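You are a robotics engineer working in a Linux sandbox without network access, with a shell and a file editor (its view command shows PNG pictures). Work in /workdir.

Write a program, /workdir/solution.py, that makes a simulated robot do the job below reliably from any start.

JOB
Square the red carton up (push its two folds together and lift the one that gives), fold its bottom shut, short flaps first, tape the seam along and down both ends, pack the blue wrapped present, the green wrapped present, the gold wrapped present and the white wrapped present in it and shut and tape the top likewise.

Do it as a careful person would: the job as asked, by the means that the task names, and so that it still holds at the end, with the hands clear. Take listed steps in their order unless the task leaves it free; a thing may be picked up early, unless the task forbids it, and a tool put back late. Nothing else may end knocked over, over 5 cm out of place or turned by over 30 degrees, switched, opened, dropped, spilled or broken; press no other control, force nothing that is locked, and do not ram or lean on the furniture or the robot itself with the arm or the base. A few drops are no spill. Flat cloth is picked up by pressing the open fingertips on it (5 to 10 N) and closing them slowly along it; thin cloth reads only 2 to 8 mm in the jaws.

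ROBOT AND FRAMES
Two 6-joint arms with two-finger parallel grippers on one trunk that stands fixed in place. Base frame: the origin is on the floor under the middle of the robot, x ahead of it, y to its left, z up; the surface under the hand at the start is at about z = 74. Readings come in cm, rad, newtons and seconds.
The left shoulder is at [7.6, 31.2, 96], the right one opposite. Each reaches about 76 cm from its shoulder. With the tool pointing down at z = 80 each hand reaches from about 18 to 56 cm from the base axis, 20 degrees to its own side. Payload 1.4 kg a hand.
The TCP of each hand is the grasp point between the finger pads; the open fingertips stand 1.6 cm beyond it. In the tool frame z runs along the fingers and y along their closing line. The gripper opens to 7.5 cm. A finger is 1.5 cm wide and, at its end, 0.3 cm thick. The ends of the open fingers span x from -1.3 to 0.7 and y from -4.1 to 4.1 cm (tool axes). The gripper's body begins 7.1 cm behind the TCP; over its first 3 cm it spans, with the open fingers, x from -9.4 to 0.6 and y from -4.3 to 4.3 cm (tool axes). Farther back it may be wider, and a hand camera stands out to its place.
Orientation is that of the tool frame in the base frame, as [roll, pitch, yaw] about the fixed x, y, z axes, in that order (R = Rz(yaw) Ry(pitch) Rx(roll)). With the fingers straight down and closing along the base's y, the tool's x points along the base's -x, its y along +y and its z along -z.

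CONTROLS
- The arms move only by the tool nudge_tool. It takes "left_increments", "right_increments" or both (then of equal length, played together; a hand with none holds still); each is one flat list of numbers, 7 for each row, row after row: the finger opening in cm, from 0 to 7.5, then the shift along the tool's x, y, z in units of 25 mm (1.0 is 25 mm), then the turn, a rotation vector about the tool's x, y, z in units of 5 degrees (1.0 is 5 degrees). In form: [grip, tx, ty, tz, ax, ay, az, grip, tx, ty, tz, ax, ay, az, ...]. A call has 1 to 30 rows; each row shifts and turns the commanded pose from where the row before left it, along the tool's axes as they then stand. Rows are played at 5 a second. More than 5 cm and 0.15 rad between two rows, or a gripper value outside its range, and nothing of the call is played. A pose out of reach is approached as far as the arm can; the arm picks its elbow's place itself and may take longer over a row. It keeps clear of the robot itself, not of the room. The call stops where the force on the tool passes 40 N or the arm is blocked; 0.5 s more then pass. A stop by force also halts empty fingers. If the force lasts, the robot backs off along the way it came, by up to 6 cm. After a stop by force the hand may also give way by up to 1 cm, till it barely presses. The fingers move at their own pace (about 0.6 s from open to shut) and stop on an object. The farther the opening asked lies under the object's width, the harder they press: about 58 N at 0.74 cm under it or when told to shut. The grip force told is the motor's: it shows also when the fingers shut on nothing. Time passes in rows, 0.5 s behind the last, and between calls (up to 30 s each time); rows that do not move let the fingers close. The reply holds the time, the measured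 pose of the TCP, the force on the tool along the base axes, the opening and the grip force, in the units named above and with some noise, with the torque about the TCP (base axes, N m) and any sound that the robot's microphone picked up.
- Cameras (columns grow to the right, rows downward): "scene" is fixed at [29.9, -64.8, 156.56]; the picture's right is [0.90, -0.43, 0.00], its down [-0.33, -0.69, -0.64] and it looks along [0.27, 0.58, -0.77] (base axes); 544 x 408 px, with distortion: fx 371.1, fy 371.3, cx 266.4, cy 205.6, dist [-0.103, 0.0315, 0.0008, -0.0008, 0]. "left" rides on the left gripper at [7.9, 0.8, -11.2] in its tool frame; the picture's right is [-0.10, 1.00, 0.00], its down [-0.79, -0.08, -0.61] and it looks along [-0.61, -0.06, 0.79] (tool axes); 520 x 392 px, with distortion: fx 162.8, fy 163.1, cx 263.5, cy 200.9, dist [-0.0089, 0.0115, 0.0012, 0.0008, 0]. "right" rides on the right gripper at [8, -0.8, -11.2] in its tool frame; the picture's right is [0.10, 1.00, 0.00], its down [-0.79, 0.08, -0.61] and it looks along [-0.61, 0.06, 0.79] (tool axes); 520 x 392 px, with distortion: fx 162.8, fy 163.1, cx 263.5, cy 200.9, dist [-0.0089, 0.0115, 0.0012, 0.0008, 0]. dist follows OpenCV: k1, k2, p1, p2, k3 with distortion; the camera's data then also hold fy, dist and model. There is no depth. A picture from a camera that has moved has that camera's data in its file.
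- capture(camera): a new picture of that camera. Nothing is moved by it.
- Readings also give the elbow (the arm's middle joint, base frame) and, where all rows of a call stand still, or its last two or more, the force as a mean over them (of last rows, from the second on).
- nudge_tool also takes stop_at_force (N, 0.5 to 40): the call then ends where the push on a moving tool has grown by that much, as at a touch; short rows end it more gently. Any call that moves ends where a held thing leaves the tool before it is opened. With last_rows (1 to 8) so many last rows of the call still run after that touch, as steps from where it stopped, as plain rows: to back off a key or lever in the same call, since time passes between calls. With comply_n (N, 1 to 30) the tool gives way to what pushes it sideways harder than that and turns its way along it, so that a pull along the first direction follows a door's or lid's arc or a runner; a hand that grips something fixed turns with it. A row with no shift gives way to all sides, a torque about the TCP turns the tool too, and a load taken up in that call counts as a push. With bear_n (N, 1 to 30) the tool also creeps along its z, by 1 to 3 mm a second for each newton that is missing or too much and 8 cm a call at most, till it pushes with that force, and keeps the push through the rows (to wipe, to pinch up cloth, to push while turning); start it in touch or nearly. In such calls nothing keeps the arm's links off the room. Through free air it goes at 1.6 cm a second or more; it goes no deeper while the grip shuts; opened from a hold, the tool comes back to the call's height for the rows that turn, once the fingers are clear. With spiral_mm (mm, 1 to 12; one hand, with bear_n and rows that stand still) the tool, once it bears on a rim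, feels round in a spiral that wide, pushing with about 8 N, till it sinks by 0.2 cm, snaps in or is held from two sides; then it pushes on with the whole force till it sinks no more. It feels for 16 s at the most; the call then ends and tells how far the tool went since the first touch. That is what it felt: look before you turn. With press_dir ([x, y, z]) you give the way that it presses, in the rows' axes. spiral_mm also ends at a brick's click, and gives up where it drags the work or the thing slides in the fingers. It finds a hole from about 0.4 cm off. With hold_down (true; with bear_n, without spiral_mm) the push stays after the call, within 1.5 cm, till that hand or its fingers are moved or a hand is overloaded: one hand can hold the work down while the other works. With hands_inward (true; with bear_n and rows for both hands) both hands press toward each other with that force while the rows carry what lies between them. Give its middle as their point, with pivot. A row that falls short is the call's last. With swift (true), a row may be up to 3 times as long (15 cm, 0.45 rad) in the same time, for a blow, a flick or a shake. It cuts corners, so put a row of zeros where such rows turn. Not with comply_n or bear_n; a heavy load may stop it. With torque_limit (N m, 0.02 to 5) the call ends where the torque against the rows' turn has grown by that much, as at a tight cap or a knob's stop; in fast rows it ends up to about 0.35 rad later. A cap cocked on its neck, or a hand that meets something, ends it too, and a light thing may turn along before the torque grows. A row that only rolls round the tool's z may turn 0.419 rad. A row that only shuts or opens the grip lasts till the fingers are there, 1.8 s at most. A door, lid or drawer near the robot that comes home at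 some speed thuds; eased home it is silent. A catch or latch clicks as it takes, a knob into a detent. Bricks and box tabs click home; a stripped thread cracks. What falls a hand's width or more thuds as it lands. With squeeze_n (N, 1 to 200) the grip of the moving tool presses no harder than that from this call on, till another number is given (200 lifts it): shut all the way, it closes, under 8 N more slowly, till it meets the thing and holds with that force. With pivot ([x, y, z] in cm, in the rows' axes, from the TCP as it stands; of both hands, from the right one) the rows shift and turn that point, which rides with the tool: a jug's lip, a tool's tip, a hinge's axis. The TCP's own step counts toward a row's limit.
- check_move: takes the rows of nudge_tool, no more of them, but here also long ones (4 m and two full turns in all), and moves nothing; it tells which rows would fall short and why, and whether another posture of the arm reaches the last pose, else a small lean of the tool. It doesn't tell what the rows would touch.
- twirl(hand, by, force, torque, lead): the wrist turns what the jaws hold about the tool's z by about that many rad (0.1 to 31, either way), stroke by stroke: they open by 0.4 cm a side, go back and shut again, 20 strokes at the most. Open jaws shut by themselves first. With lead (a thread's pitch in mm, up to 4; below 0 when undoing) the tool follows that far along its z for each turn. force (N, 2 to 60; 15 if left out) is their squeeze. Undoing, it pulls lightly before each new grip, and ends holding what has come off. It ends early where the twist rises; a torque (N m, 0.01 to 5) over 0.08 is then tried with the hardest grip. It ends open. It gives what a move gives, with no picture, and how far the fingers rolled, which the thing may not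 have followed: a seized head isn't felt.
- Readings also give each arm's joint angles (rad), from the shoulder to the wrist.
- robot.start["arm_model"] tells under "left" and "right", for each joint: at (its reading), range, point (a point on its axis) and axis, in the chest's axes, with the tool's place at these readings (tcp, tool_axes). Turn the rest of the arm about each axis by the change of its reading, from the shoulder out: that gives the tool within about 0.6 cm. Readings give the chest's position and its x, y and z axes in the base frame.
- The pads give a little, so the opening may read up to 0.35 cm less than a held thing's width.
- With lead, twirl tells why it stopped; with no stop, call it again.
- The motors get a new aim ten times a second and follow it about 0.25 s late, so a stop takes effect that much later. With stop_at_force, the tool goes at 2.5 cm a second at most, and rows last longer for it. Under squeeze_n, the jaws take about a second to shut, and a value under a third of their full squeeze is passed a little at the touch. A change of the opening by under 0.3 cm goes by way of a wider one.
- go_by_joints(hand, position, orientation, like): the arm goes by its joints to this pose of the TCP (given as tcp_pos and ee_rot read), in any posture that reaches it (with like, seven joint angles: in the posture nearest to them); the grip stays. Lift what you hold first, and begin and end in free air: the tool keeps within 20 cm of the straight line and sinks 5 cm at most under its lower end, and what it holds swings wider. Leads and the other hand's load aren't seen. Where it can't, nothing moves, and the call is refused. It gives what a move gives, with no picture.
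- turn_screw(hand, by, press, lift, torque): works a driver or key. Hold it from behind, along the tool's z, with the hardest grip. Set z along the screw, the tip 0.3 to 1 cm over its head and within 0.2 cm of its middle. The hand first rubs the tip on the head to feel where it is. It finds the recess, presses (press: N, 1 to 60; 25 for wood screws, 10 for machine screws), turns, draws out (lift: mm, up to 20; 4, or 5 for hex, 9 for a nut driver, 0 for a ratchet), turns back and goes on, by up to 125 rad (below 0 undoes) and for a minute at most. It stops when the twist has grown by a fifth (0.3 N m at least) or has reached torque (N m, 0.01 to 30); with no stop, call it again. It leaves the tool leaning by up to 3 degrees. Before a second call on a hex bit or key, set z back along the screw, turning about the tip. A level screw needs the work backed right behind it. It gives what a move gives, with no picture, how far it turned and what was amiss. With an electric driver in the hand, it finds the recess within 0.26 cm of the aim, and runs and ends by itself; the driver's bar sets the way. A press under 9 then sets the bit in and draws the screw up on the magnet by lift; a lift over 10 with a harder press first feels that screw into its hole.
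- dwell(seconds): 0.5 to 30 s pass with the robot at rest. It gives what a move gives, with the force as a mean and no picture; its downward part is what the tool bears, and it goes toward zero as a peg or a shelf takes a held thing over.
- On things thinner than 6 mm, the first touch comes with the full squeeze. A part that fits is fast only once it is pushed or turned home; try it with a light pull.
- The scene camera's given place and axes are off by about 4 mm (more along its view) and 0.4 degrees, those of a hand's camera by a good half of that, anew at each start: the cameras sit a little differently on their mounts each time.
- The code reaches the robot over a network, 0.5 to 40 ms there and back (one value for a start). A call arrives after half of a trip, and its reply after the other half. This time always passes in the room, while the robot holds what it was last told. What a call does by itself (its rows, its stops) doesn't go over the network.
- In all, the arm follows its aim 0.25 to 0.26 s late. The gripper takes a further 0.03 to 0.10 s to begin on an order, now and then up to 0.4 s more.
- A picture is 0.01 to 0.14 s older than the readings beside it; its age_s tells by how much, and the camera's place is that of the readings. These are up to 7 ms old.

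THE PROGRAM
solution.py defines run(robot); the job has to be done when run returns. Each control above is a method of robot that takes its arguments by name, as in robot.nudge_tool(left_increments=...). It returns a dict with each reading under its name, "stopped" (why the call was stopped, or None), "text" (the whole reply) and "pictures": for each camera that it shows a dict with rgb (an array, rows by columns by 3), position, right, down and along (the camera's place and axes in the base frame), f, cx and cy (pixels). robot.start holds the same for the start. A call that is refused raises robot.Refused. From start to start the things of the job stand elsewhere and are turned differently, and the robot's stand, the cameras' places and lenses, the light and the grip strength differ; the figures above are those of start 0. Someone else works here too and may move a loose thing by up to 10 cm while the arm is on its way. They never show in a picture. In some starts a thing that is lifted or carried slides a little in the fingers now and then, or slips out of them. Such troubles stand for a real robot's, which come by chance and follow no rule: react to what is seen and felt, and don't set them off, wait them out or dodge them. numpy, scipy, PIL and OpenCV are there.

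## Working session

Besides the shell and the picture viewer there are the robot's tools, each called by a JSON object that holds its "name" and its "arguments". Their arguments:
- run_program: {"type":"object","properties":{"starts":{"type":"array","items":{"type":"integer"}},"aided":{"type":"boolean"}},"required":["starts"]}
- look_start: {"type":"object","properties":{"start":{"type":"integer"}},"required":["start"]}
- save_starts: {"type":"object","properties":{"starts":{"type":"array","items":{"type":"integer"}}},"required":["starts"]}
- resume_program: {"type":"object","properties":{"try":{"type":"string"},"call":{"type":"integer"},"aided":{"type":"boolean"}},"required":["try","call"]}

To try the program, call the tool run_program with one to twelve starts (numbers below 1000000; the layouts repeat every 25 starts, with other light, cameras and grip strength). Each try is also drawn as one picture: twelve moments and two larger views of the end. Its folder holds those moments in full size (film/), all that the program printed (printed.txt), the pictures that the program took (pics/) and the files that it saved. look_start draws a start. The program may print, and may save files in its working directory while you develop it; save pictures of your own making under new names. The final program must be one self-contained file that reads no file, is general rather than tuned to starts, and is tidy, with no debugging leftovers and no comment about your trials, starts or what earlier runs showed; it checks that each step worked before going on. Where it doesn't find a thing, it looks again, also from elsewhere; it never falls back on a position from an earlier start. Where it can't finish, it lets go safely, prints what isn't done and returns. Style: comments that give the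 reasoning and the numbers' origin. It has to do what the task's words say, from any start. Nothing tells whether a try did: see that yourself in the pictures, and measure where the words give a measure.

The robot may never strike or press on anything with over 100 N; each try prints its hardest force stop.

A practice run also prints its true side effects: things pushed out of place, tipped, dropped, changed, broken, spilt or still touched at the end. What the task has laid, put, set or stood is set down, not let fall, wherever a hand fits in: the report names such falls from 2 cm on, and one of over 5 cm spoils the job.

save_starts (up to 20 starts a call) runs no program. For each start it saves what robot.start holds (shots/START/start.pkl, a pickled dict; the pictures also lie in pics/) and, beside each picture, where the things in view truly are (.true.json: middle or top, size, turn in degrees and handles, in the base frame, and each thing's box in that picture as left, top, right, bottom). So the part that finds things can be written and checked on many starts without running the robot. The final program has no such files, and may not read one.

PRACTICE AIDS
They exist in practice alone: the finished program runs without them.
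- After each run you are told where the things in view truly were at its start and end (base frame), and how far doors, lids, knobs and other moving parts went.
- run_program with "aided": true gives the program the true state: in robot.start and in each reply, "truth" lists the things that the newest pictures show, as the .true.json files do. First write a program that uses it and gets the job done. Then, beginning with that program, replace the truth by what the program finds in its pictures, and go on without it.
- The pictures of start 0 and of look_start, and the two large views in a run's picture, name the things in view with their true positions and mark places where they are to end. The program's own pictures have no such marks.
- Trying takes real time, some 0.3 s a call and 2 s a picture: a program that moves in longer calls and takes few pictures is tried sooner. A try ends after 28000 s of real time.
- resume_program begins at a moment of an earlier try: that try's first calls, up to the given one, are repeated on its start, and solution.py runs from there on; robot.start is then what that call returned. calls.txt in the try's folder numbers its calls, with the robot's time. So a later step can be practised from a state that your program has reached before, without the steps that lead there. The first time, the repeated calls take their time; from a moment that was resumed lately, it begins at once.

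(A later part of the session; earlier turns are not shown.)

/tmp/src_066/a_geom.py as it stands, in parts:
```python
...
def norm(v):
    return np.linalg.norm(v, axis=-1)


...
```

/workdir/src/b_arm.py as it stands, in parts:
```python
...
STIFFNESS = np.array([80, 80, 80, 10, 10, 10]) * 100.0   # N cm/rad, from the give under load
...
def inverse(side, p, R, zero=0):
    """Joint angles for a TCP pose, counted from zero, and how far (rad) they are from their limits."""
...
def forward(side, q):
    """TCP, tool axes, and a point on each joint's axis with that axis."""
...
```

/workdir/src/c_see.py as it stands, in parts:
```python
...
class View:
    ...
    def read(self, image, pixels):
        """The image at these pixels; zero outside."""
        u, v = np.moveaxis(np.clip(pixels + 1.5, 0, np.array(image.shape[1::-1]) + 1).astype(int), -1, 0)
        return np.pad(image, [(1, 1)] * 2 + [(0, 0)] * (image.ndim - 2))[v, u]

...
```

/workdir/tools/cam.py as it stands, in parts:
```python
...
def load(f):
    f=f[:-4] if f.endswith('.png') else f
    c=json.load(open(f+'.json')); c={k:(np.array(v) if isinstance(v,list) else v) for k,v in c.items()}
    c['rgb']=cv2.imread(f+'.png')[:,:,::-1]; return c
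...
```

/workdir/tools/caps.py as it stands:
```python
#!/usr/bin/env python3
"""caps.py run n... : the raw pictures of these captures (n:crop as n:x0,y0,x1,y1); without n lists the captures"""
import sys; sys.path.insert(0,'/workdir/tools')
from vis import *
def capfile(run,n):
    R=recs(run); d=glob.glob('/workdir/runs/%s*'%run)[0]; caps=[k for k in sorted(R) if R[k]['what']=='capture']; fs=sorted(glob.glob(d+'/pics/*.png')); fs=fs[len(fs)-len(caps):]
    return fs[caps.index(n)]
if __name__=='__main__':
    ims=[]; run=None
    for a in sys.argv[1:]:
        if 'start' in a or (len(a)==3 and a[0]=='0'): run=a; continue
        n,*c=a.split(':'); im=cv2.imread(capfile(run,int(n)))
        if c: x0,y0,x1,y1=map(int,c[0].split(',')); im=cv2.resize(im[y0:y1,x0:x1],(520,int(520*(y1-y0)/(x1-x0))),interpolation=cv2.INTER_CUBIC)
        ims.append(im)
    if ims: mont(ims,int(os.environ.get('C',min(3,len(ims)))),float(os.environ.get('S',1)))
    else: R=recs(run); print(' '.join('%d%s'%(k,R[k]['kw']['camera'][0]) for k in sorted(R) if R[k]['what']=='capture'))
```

```bash
cd /workdir; for R in runs/072_*; do echo $R $(grep 'aim 14.8 -5.0' $R/log.txt | sed 's/.* at //; s/ T .*//' | head -4 | tr '\n' '|'); done; R=$(ls -d runs/072_start144*); grep -E 'aim 14.8|RETRY|hub' $R/log.txt | cut -c1-140 | tail -32; python3 tools/caps.py 072_start144 2>&1 | tail -3 | cut -c1-600
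```

```text
runs/072_start136 14.9,0.1,-4.5 F 0.6,1.0,-1.5|15.1,-0.1,-4.5 F 0.8,1.3,-2.1|
runs/072_start137 14.5,0.0,-4.8 F 0.6,0.6,-0.9|14.3,0.2,-5.0 F 0.2,-0.0,-0.0|
runs/072_start138 14.4,-0.0,-4.9 F 0.5,1.2,-1.5|14.4,0.1,-4.8 F 0.5,1.3,-1.7|
runs/072_start139 14.5,0.0,-4.7 F 0.5,1.3,-1.3|14.5,0.1,-4.6 F 0.5,1.4,-1.4|
runs/072_start140 14.7,0.1,-5.0 F 0.1,-0.4,0.2|14.6,0.1,-4.8 F 0.3,0.7,-1.3|
runs/072_start141 14.4,0.0,-4.8 F 0.6,0.7,-1.1|14.7,-0.0,-4.6 F 0.6,1.5,-1.4|
runs/072_start142
runs/072_start143 14.6,0.0,-4.8 F 0.4,0.7,-0.8|14.6,-0.0,-4.7 F 0.5,1.2,-1.2|14.9,0.0,-4.7 F 0.5,1.2,-0.7|
runs/072_start144 14.6,-0.0,-4.7 F 0.7,1.3,-1.2|14.4,0.2,-4.1 F 1.3,2.2,-3.9|14.3,0.2,-4.0 F 1.4,2.4,-3.5|14.3,0.1,-3.9 F 1.6,2.7,-4.0|
runs/072_start145 14.6,-0.1,-4.7 F 0.5,0.9,-0.5|14.7,0.1,-4.9 F 0.3,0.1,-0.6|
runs/072_start146 14.7,-0.1,-4.6 F 0.7,1.5,-1.7|14.8,-0.0,-4.6 F 0.7,1.0,-1.8|
runs/072_start147 14.8,0.0,-4.5 F 0.6,1.2,-1.3|14.7,0.1,-4.5 F 0.7,2.1,-2.1|
203 aim 14.8 -5.0 g74 at 14.6,-0.0,-4.7 F 0.7,1.3,-1.2 T h0.5 c0.8 C -0.3,-0.8,0.0
317 RETRY the blue present cannot be reached ['pack2263', 'take_present2043', 'hold2036'] T 40.8,-15.8,79.2/13 r91 fb90 lb90 rb90
370 RETRY the green present was not lifted ['pack2263', 'take_present2053'] T 40.9,-16.2,79.2/13 r91 fb90 lb90
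371 RETRY the green present has slipped from the hand ['let_go2394', 'move336', 'play310'] T 40.9,-16.2,79.2/13 r91 fb90 lb90
571 hub 0.94 17482 T h0.1 c0.4 C -0.5,-0.6,-0.0 T 43.7,-15.5,79.2/147 r91 bt53 ft53 lt88
582 aim 14.8 2.0 g74 at 14.3,0.2,2.5 F 0.9,1.0,-2.1 T h0.2 c0.3 C -0.4,-0.5,-0.0
583 aim 14.8 -5.0 g74 at 14.4,0.2,-4.1 F 1.3,2.2,-3.9 T h0.1 c0.4 C -0.4,-0.5,-0.0
609 RETRY the roller does not run along the top ['tape1956', 'run_tape1903'] T 43.7,-15.5,79.2/147 r91 bt90 ft88 lt90 rt90
634 hub 0.88 17210 T h-0.1 c0.7 C -0.4,-0.6,-0.0 T 43.8,-15.6,79.2/147 r91 bt90 ft88 lt90 rt90
645 aim 14.8 2.0 g74 at 14.3,-0.0,2.4 F 1.1,1.6,-2.0 T h-0.3 c0.5 C -0.3,-0.4,-0.0
646 aim 14.8 -5.0 g74 at 14.3,0.2,-4.0 F 1.4,2.4,-3.5 T h-0.2 c0.7 C -0.3,-0.4,-0.0
651 RETRY the tape does not stick to the far wall ['tape1956', 'run_tape1886'] T 43.9,-15.6,79.2/147 r91 bt90 ft88 lt90 rt90
676 hub 0.98 18045 T h-0.3 c-0.3 C -0.4,-0.6,-0.0 T 43.9,-15.6,79.2/147 r91 bt90 ft88 lt90 rt90
687 aim 14.8 2.0 g74 at 14.3,0.1,2.6 F 1.2,1.4,-2.1 T h-0.4 c-0.3 C -0.4,-0.4,-0.0
688 aim 14.8 -5.0 g74 at 14.3,0.1,-3.9 F 1.6,2.7,-4.0 T h-0.4 c-0.3 C -0.4,-0.4,-0.0
713 RETRY the roller does not run along the top ['tape1956', 'run_tape1903'] T 43.9,-15.4,79.2/146 r91 bt90 ft88 lt90 rb90 rt90
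738 hub 0.98 17556 T h-0.2 c-0.1 C -0.4,-0.6,-0.0 T 44.0,-15.6,79.2/146 r91 bt90 ft88 lt90 rt90
749 aim 14.8 2.0 g74 at 14.2,-0.1,2.5 F 1.0,1.2,-1.7 T h-0.1 c-0.0 C -0.3,-0.4,-0.0
750 aim 14.8 -5.0 g74 at 14.2,0.2,-4.0 F 1.5,2.4,-4.2 T h-0.0 c0.1 C -0.3,-0.4,-0.0
762 RETRY the roller does not run along the top ['tape1956', 'run_tape1903'] T 44.0,-15.6,79.2/146 r91 bt90 ft89 lt90 rt90
786 hub 0.92 17190 T h-0.3 c0.3 C -0.4,-0.6,-0.0 T 44.0,-15.6,79.2/146 r91 bt90 ft89 lt90 rt90
797 aim 14.8 2.0 g74 at 14.3,-0.3,2.6 F 1.2,2.0,-2.9 T h-0.4 c0.2 C -0.4,-0.5,-0.0
798 aim 14.8 -5.0 g74 at 14.4,0.2,-4.0 F 1.5,2.4,-3.9 T h-0.2 c0.5 C -0.4,-0.5,-0.0
817 RETRY the roller does not run along the top ['tape1956', 'run_tape1903'] T 43.9,-15.6,79.2/147 r91 bt90 ft89 lt90 rt90
842 hub 0.98 16594 T h0.1 c0.3 C -0.4,-0.6,-0.0 T 43.9,-15.6,79.2/147 r91 bt90 ft89 lt90 rt90
853 aim 14.8 2.0 g74 at 14.2,-0.1,2.6 F 1.2,1.4,-2.3 T h-0.1 c0.1 C -0.3,-0.5,-0.0
854 aim 14.8 -5.0 g74 at 14.2,0.1,-4.0 F 1.5,2.4,-4.1 T h0.1 c0.3 C -0.3,-0.5,-0.0
880 RETRY the roller does not run along the top ['tape1956', 'run_tape1903'] T 44.0,-15.6,79.2/147 r91 bt90 ft89 lt90 rt90
905 hub 0.89 16492 T h-0.7 c0.2 C -0.4,-0.5,-0.0 T 44.1,-15.6,79.2/146 r91 bt90 ft89 lt90 rt90
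916 aim 14.8 2.0 g74 at 14.3,-0.3,2.6 F 1.2,1.5,-2.6 T h-0.7 c0.1 C -0.4,-0.4,-0.0
917 aim 14.8 -5.0 g74 at 14.2,0.1,-4.0 F 1.6,2.6,-4.4 T h-0.5 c0.4 C -0.4,-0.4,-0.0
945 RETRY the roller does not run along the top ['tape1956', 'run_tape1903'] T 44.0,-15.6,79.2/146 r91 bt90 ft89 lt90 rt90
3s 4l 5r 7s 8r 10s 11l 14l 27l 43s 44l 45r 48s 49l 50r 53s 54l 55r 71s 72l 77s 78l 79r 83s 84l 85r 90s 91l 92r 95s 96l 97r 104s 105l 106r 109s 110l 111r 125s 126l 127r 145s 146l 147r 157s 158l 159r 162r 167r 174s 175l 176r 179r 180s 182r 187r 191r 193s 194l 200s 201l 261s 262l 263r 266s 267l 268r 273s 274l 275r 279s 280l 281r 286s 287l 288r 291s 292l 293r 298s 299l 300r 303s 304l 305r 312s 313l 314r 317r 323s 324l 325r 328l 342r 349s 350r 362r 365r 377s 378l 379r 382l 383s 386r 393s 394r 406r 409s 410l 411r 418s 419l 420r 423s 424l 425r 432s 433l 434r 437r 444s 445r 457r 460l 473r 480s 481r 49
```

```bash
cd /workdir; cat > /tmp/j.py <<'E'
import pickle,glob,numpy as np
np.set_printoptions(precision=2,suppress=True,linewidth=150)
for run,ns in (('072_start144',[203,570,582,583,584,596,605]),('072_start145',[516,517,535,544])):
    rec={x['n']:x for x in pickle.load(open(glob.glob('/workdir/runs/%s*/rec.pkl'%run)[0],'rb'))}
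    for n in ns:
        r=rec[n]; print(run,n,np.array(r['right_joint angles']),r['right_wrist_force'],r['right_wrist_torque'],np.array(r['right_ee_rot']))
E
python3 /tmp/j.py; python3 tools/caps.py 072_start144 567 571 >/dev/null; python3 -c "
import glob;print(len(glob.glob('/workdir/runs/072_start144*/pics/*')))"
```

```text
072_start144 203 [-0.11  0.06  0.    1.92  0.1   0.61 -0.7 ] [3.8, -1.5, -1.5] [0.1, 0.27, 0.0] [-2.39  1.18 -1.44]
072_start144 570 [-0.09  0.25  0.    1.45  0.35  0.59 -0.68] [8.2, -3.3, 0.9] [0.13, 0.23, 0.08] [-2.36  1.2  -1.38]
072_start144 582 [-0.08  0.24  0.    1.75  0.07  0.6  -0.68] [5.0, -2.1, -0.9] [0.09, 0.28, 0.03] [-2.38  1.2  -1.4 ]
072_start144 583 [-0.09  0.31  0.    1.94 -0.2   0.6  -0.68] [0.4, -0.3, -2.9] [0.12, 0.19, 0.01] [-2.36  1.2  -1.39]
072_start144 584 [-0.07  0.25  0.    2.03 -0.25  0.63 -0.67] [4.5, -1.4, -2.9] [-0.08, -0.03, 0.0] [-2.35  1.18 -1.39]
072_start144 596 [-0.    0.06  0.    2.01 -0.04  0.68 -0.62] [5.6, -0.7, 3.7] [-0.3, 0.1, -0.05] [-2.44  1.2  -1.47]
072_start144 605 [ 0.47 -0.44  0.    2.55 -0.24  1.19 -0.69] [5.4, 0.0, 2.6] [-0.17, -0.04, 0.06] [-2.05  0.94 -1.09]
072_start145 516 [-0.12  0.19  0.    1.82  0.04  0.56 -0.7 ] [1.9, -1.3, -2.3] [0.08, 0.19, 0.03] [-2.31  1.2  -1.32]
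072_start145 517 [-0.11  0.28  0.    2.   -0.24  0.56 -0.69] [-3.8, -0.1, -1.6] [0.14, 0.27, -0.01] [-2.28  1.2  -1.3 ]
072_start145 535 [-0.04  0.01  0.    2.07 -0.08  0.63 -0.64] [4.1, -1.4, 4.1] [-0.15, 0.07, 0.03] [-2.29  1.2  -1.31]
072_start145 544 [ 0.46 -0.54  0.    2.61 -0.26  1.16 -0.68] [2.9, -1.3, 4.6] [-0.32, -0.19, 0.1] [-1.96  0.95 -1.01]
434
```

```bash
cd /workdir; cat > /tmp/j.py <<'E'
import pickle,glob,sys,numpy as np
src=''.join(open('/workdir/src/'+f).read() for f in ('a_geom.py','b_arm.py')); exec(src)
np.set_printoptions(precision=1,suppress=True,linewidth=150,sign=' ')
def devs(run):
    last=None
    for r in pickle.load(open(glob.glob('/workdir/runs/%s*/rec.pkl'%run)[0],'rb')):
        if r['job'] is None: continue
        out=[]
        for name,side in (('left',1),('right',-1)):
            a=r['job']['arms'][name]
            q=inverse(side,np.array(r[name+'_tcp_pos']),Rotation.from_euler('xyz',r[name+'_ee_rot']).as_matrix())[0]
            p,R,pts,axes=forward(side,q); w=np.cross(axes,(p+R@a['load'][1])-pts)@Z*a['load'][0]
            d=np.degrees(inverse(side,*a['command'])[0]-q-w/STIFFNESS)
            out.append(d if norm(a['force'])==0 else d*np.nan)
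        if last is None or r['n']>last+2: yield r['n'],out
        last=r['n']
if len(sys.argv)>1:
    for n,o in devs(sys.argv[1]): 
        if n>250 and n<600: print(n,o[0],o[1])
else:
    for R in sorted(glob.glob('/workdir/runs/072_*')):
        D=np.array([o for n,o in devs(R.split('/')[-1])]); h=len(D)*2//3
        print(R[-3:],np.nanmean(D[h:,0],0),np.nanmean(D[h:,1],0),np.nanstd(D[h:,1],0))
E
python3 /tmp/j.py; python3 /tmp/j.py 072_start144; grep -B6 -A6 'not lifted' runs/072_start144*/log.txt | cut -c1-200
```

```text
136 [-0.3 -0.2 -0.   0.  -0.3 -0.1] [ 0.5  0.5 -0.5  0.1  0.3  0.2] [ 0.3  0.5  0.6  0.4  0.3  0.3]
137 [-0.2 -0.   0.8 -0.7 -0.2 -0. ] [-0.4 -0.4 -0.   0.5  0.1 -0.3] [ 0.2  0.6  0.7  0.7  0.4  0.4]
138 [-0.2 -0.4 -0.2  0.3 -0.1 -0.1] [ 0.1 -0.1  0.3  0.  -0.   0.1] [ 0.3  0.3  0.3  0.3  0.2  0.3]
139 [ 0.   0.3 -0.5  0.5 -0.   0. ] [-0.2  0.1 -0.  -0.1 -0.  -0.1] [ 0.2  0.4  0.4  0.5  0.4  0.2]
140 [ 0.2 -0.  -0.1 -0.1 -0.1  0.2] [-0.3 -0.  -0.1  0.2 -0.2 -0.3] [ 0.3  0.6  0.7  0.6  0.3  0.4]
141 [-0.1  0.2 -0.2 -0.  -0.2 -0.2] [ 0.   0.   0.2 -0.4 -0.1  0.2] [ 0.2  0.4  0.6  0.5  0.3  0.3]
142 [-0.1  0.5 -0.1  0.1 -0.1 -0.3] [ 19.3 -17.5  10.6  -0.8   8.   19.8] [ 19.2  19.1  13.1   2.7   8.3  19.4]
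143 [-0.2  0.  -0.3  0.4 -0.1 -0.2] [-0.1 -0.5  0.5 -0.2 -0.2  0.1] [ 0.2  0.4  0.5  0.6  0.2  0.3]
144 [-0.3  0.1 -0.3  0.3 -0.4  0.1] [ 0.3  0.5  0.4 -0.5  0.6 -0.6] [ 0.4  0.4  0.6  0.4  0.3  0.7]
145 [-0.4 -0.2  0.1  0.2 -0.4 -0.2] [ 0.1 -0.1 -0.2  0.1  0.1  0.2] [ 0.2  0.4  0.8  0.6  0.3  0.3]
146 [-0.1 -0.3  0.6 -0.3 -0.1 -0.1] [ 0.4 -0.3  0.3 -0.3  0.4  0.2] [ 0.3  0.4  0.6  0.5  0.3  0.4]
147 [ 0.2  0.   0.  -0.1  0.2  0.3] [-0.3 -0.2  0.8 -0.7 -0.4 -0.3] [ 0.3  0.6  0.6  0.6  0.3  0.3]
261 [ 0.2 -0.2  0.   0.   0.2  0.1] [ 0.4 -0.6  0.9  0.1 -0.   0.1]
266 [-0.1  0.6 -0.5 -0.2 -0.6  0.2] [ 0.1 -0.1  0.9 -1.  -0.4 -0.1]
273 [-0.1 -0.3 -0.2  0.3 -0.6 -0.3] [ 0.1  0.1  0.3 -0.2 -0.1  0.2]
279 [ 0.   0.3 -0.2 -0.  -0.3 -0.3] [ 0.5  0.3  0.5 -1.2  0.3  0.8]
286 [-0.1  0.8 -1.1  1.4 -0.4 -1.2] [ 0.   0.4  0.5 -0.1 -0.1 -0.6]
291 [-0.   0.7 -0.4 -0.4 -0.1 -0.2] [ 0.3  0.9  0.6 -2.3 -0.2  0.9]
298 [-0.1 -0.  -0.9  1.5 -0.5 -0.9] [ 0.1  0.2  0.5 -0.2  0.1 -0.4]
303 [ 0.2  0.1 -0.2  0.2  0.5  0.1] [ 0.3  0.1  0.7 -0.4  0.1  0.2]
312 [ 0.2  0.1 -0.2  0.2  0.5  0.1] [ 0.5 -0.7  0.   0.1  0.3  0.4]
317 [-0.   0.1  0.1 -0.1 -0.2 -0.2] [ 0.5  0.2  0.4 -0.5  0.1  0.3]
323 [-0.2  0.   0.4 -0.4  0.1 -0.2] [-0.2 -0.4  0.4  0.1 -0.5 -0.4]
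328 [ 0.1  0.4 -0.1  0.2 -0.1 -0.4] [-0.4 -0.9  1.1 -0.6  0.   0. ]
342 [ 0.   0.1 -0.2 -0.1 -0.1 -0.4] [ 0.4  0.3 -0.2 -0.8  0.4  0.6]
349 [ 0.   0.1 -0.2 -0.1 -0.1 -0.4] [ 0.3 -1.   0.3 -1.   0.5  0.1]
362 [ 0.   0.1 -0.1 -0.1 -0.  -0.3] [ 0.4 -0.6  0.1  0.5  0.2  0.8]
365 [ 0.   0.  -0.1 -0.3 -0.1 -0.2] [ 0.5  0.4 -0.1  0.   0.2  0.6]
377 [-0.4  0.5 -0.2  0.2 -0.4 -0.1] [ 0.4  0.3  0.3 -0.   0.5  0. ]
382 [-0.1  0.2 -0.  -0.1 -0.5 -0.3] [ 0.2  0.2  0.5 -0.6  0.8  0.1]
386 [-0.  -0.   0.2 -0.  -0.4 -0.1] [-0.1  0.7  0.7 -0.7  0.2  0.1]
393 [-0.  -0.   0.2 -0.1 -0.4 -0.2] [-0.2 -0.4  0.9 -1.8 -0.2 -0.4]
406 [-0.  -0.   0.2 -0.1 -0.4 -0.2] [-0.2  0.3  0.9 -0.6  0.2  0.1]
409 [-0.5  0.9 -1.   0.5 -0.4 -0.2] [-0.   0.8  0.5 -0.4  0.5 -0. ]
418 [-0.5  0.9 -0.9  0.4 -0.4 -0.2] [-0.2  0.4  0.3 -0.2  0.4 -0.5]
423 [-0.4  0.7 -0.6  0.4 -0.2 -0.3] [-0.4  0.9  0.3 -0.3  0.4  0.1]
432 [-0.4  0.7 -0.6  0.4 -0.2 -0.3] [-0.   0.8  0.4 -0.5  0.7 -0.4]
437 [-0.5  0.1  0.3 -0.3 -0.8 -0.9] [-0.3  1.2  0.4 -0.7  0.  -0.4]
444 [-0.4  0.1  0.2 -0.3 -0.6 -0.8] [-0.5  0.3  0.3 -1.3 -0.6 -0.5]
457 [-0.4  0.1  0.2 -0.3 -0.6 -0.7] [-0.3  0.4  0.2 -0.2 -0.1 -0.4]
460 [ 0.2  0.8 -1.3  0.7  0.2  0.4] [ 0.2  0.1  0.8 -0.6  0.6 -0.1]
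473 [-0.5  0.1  0.2  0.3 -0.7 -0.4] [-0.4  1.4  0.2 -0.8 -0.1 -0.3]
480 [-0.5  0.   0.2  0.2 -0.8 -0.4] [-0.4 -0.   1.  -1.8  0.3 -0.6]
493 [-0.5  0.1  0.   0.3 -0.8 -0.4] [ 0.1  0.6  0.1  0.1  0.3  0.1]
496 [-0.2  0.2 -0.5  0.1  0.2 -0. ] [-0.2  1.  -0.5  0.2  0.3 -0.1]
505 [-0.2  0.1 -0.4  0.1  0.2  0. ] [-0.1  0.2  0.1 -0.2  0.5  0.2]
510 [ 0.1 -0.1 -0.   0.2  0.   0.2] [-0.2  0.9  0.4 -0.4  0.3 -0.5]
526 [-0.1  0.4  0.2 -0.4 -0.4  0.1] [-0.   0.5  0.6 -0.5  0.6  0. ]
546 [-0.1  0.6 -0.  -0.3 -0.7 -0.2] [-0.4  1.5  0.2 -0.8 -0.  -0.7]
558 [-0.1 -0.5  0.4 -0.3 -0.9  0.2] [-0.6  0.9  0.5 -0.6 -0.1 -0.8]
567 [-0.1 -0.5  0.3 -0.4 -0.9  0.3] [-0.3  0.8 -0.2  0.   0.6 -0.1]
571 [-0.1 -0.4  0.3 -0.5 -0.9  0.3] [ 0.1  0.7  0.5  0.   0.8 -1.3]
580 [ nan  nan  nan  nan  nan  nan] [ 0.1  0.6  0.3  0.1  0.8 -1.3]
== green 362 t667
   pick hold green right 1.00 [180.  56.]
   find green 34.9,6.9,146.5 0.81
   pick hold green right 1.00 [180.  56.]
369 took green gap 5.47 34.9,6.9,146.5 T 34.2,6.6,76.0/147 t0 T 40.9,-16.2,79.2/13 r91 fb90 lb90
   !! 370 ['stopped in row 4 (right hand): the held thing left the tool; the commanded pose is now the measured one']
370 RETRY the green present was not lifted ['pack2263', 'take_present2053'] T 40.9,-16.2,79.2/13 r91 fb90 lb90
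371 RETRY the green present has slipped from the hand ['let_go2394', 'move336', 'play310'] T 40.9,-16.2,79.2/13 r91 fb90 lb90
379 see 41.6,-16.0,79.2/13 r89 f0,0,0,0 q0.81 l 0.0,0.1,0.2,-2.4,-0.2,2.0 r 0.4,-0.4,0.2,-0.7,-2.6,-2.2 T 40.9,-16.2,79.2/13 r91 bb90 fb90 lb90 rb90 
   pick hover left 1.00 [66.]
   find green 34.5,6.3,145.0 0.70
   find green 48.2,-27.0,69.7 0.00
   find green 33.5,7.0,143.0 0.38
```

```bash
cd /workdir; awk '/== gold/{f=1} f' runs/072_start138*/log.txt | grep -E 'hook|pulled|RETRY|took|!!' | cut -c1-150 | head -40; grep -B8 'does not stick' runs/072_start138*/log.txt | cut -c1-130
```

```text
427 took gold gap 4.98 63.0,6.5,113.8 T 63.1,6.8,75.7/-67 t0 T 41.8,-12.3,79.2/-164 r90 bb90 fb90 lb90
   !! 429 ['stopped in row 10 (left hand): the held thing left the tool; the commanded pose is now the measured one']
430 RETRY the gold present has slipped from the hand ['pack2261', 'move_present2221', 'set_down993', 'travel410', 'play310'] T 41.8,-12.3,79.2/-164 r9
   pick hook left 1.71 [ 0.  0. 54.]
450 pulled 54.7,13.0,142.9 T 55.0,13.4,77.5/137 t90 T 41.8,-12.3,79.2/-164 r90 lb90
   pick hook left 1.91 [ 1. 30. 66.]
458 pulled 51.2,11.7,5.3 T 51.4,12.0,77.5/-163 t90 T 41.8,-12.3,79.2/-164 r90 lb90
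   pick hook left 1.95 [ -1. -30.  66.]
466 pulled 49.2,16.5,152.6 T 49.3,16.7,77.5/108 t90 T 41.8,-12.3,79.2/-164 r90 bb90 lb90
   pick hook left 1.85 [ 1. 30. 66.]
474 pulled 47.0,15.3,-2.2 T 47.3,15.5,77.5/21 t90 T 41.8,-12.3,79.2/-164 r90 bb90 lb90
   pick hook left 1.91 [ -1. -30.  66.]
482 pulled 45.7,19.2,145.8 T 45.8,19.3,77.5/66 t90 T 41.8,-12.3,79.2/-164 r90 lb90
   pick hook left 1.92 [ 1. 30. 66.]
490 pulled 41.7,17.0,0.8 T 42.1,17.2,77.5/-63 t90 T 41.8,-12.3,79.2/-164 r90 bb90 lb90
491 RETRY the gold present cannot be reached ['pack2261', 'move_present2216', 'take_present2040', 'hold2036'] T 41.8,-12.3,79.2/-164 r90 bb90 lb90
   pick hook left 1.93 [ -1. -30.  66.]
507 pulled 38.7,21.4,-9.1 T 38.9,21.4,77.5/179 t90 T 41.8,-12.3,79.2/-164 r90 lb90
   pick hook right 1.76 [-1.  0. 46.]
515 pulled 35.3,16.3,164.5 T 35.4,15.6,77.5/78 t90 T 41.8,-12.3,79.2/-164 r- 
   pick hook right 1.90 [ 1.  0. 62.]
523 pulled 31.8,11.1,75.3 T 31.7,9.3,77.5/113 t90 T 41.8,-12.3,79.2/-164 r- 
526 RETRY the gold present cannot be reached ['pack2263', 'take_present2040', 'hold2036'] T 41.8,-12.3,79.2/-164 r- 
   pick hook left 1.03 [ -1. -30.  66.]
   !! 541 ['heard: thud']
554 RETRY the gold present is not to be found ['pack2259', 'lay_open2210', 'pull_in2166', 'spy1059'] T 41.8,-12.3,79.2/-164 r90 lb90
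   pick hook left 0.89 [ -1. -30.  66.]
577 RETRY the gold present is not to be found ['pack2259', 'lay_open2210', 'pull_in2160', 'spy1059'] T 41.8,-12.3,79.2/-164 r90 lb90
   pick hook left 0.89 [ -1. -30.  66.]
600 RETRY the gold present is not to be found ['pack2259', 'lay_open2210', 'pull_in2160', 'spy1059'] T 41.8,-12.3,79.2/-164 r90 lb90
   pick hook left 0.89 [ -1. -30.  66.]
623 RETRY the gold present is not to be found ['pack2259', 'lay_open2210', 'pull_in2160', 'spy1059'] T 41.8,-12.3,79.2/-164 r90 lb90
171 see 40.6,-13.0,87.0/-36 r90 f90,90,90,90 q0.78 l -0.1,0.4,-0.6,-0.4,2.2,-1.7 T 40.8,-12.7,87.1/144 r- bb88 fb90 rb90 
172 aim 14.8 2.0 g74 at 14.4,-0.2,1.6 F 0.2,-0.1,0.2 T h-0.4 c0.4 C -0.1,0.4,0.0
173 aim 14.8 -5.0 g74 at 14.4,-0.0,-4.9 F 0.5,1.2,-1.5 T h-0.5 c0.5 C -0.0,0.4,0.0
174 aim 12.6 -5.0 g74 at 12.5,-0.2,-5.2 F -1.2,1.2,-1.0 T h-0.4 c0.4 C -0.0,0.4,0.0
175 aim 12.5 -5.0 g74 at 12.2,-0.1,-5.2 F -3.0,1.3,-1.4 T h-0.4 c0.4 C -0.1,0.4,0.0
176 aim 12.2 -5.0 g74 at 12.0,-0.0,-5.3 F -5.0,0.6,-0.9 T h-0.4 c0.4 C -0.0,0.4,0.0
177 aim 12.0 -3.8 g74 at 12.0,-0.0,-4.4 F -5.6,-0.3,0.1 T h-0.3 c0.4 C -0.0,0.4,0.0
178 aim 12.0 -2.6 g74 at 12.0,-0.1,-3.3 F -5.7,-0.3,0.6 T h-0.3 c0.5 C -0.0,0.4,0.0
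178 RETRY the tape does not stick to the far wall ['tape1956', 'run_tape1886'] T 40.8,-12.7,87.1/144 r- bb88 fb90 rb90
```

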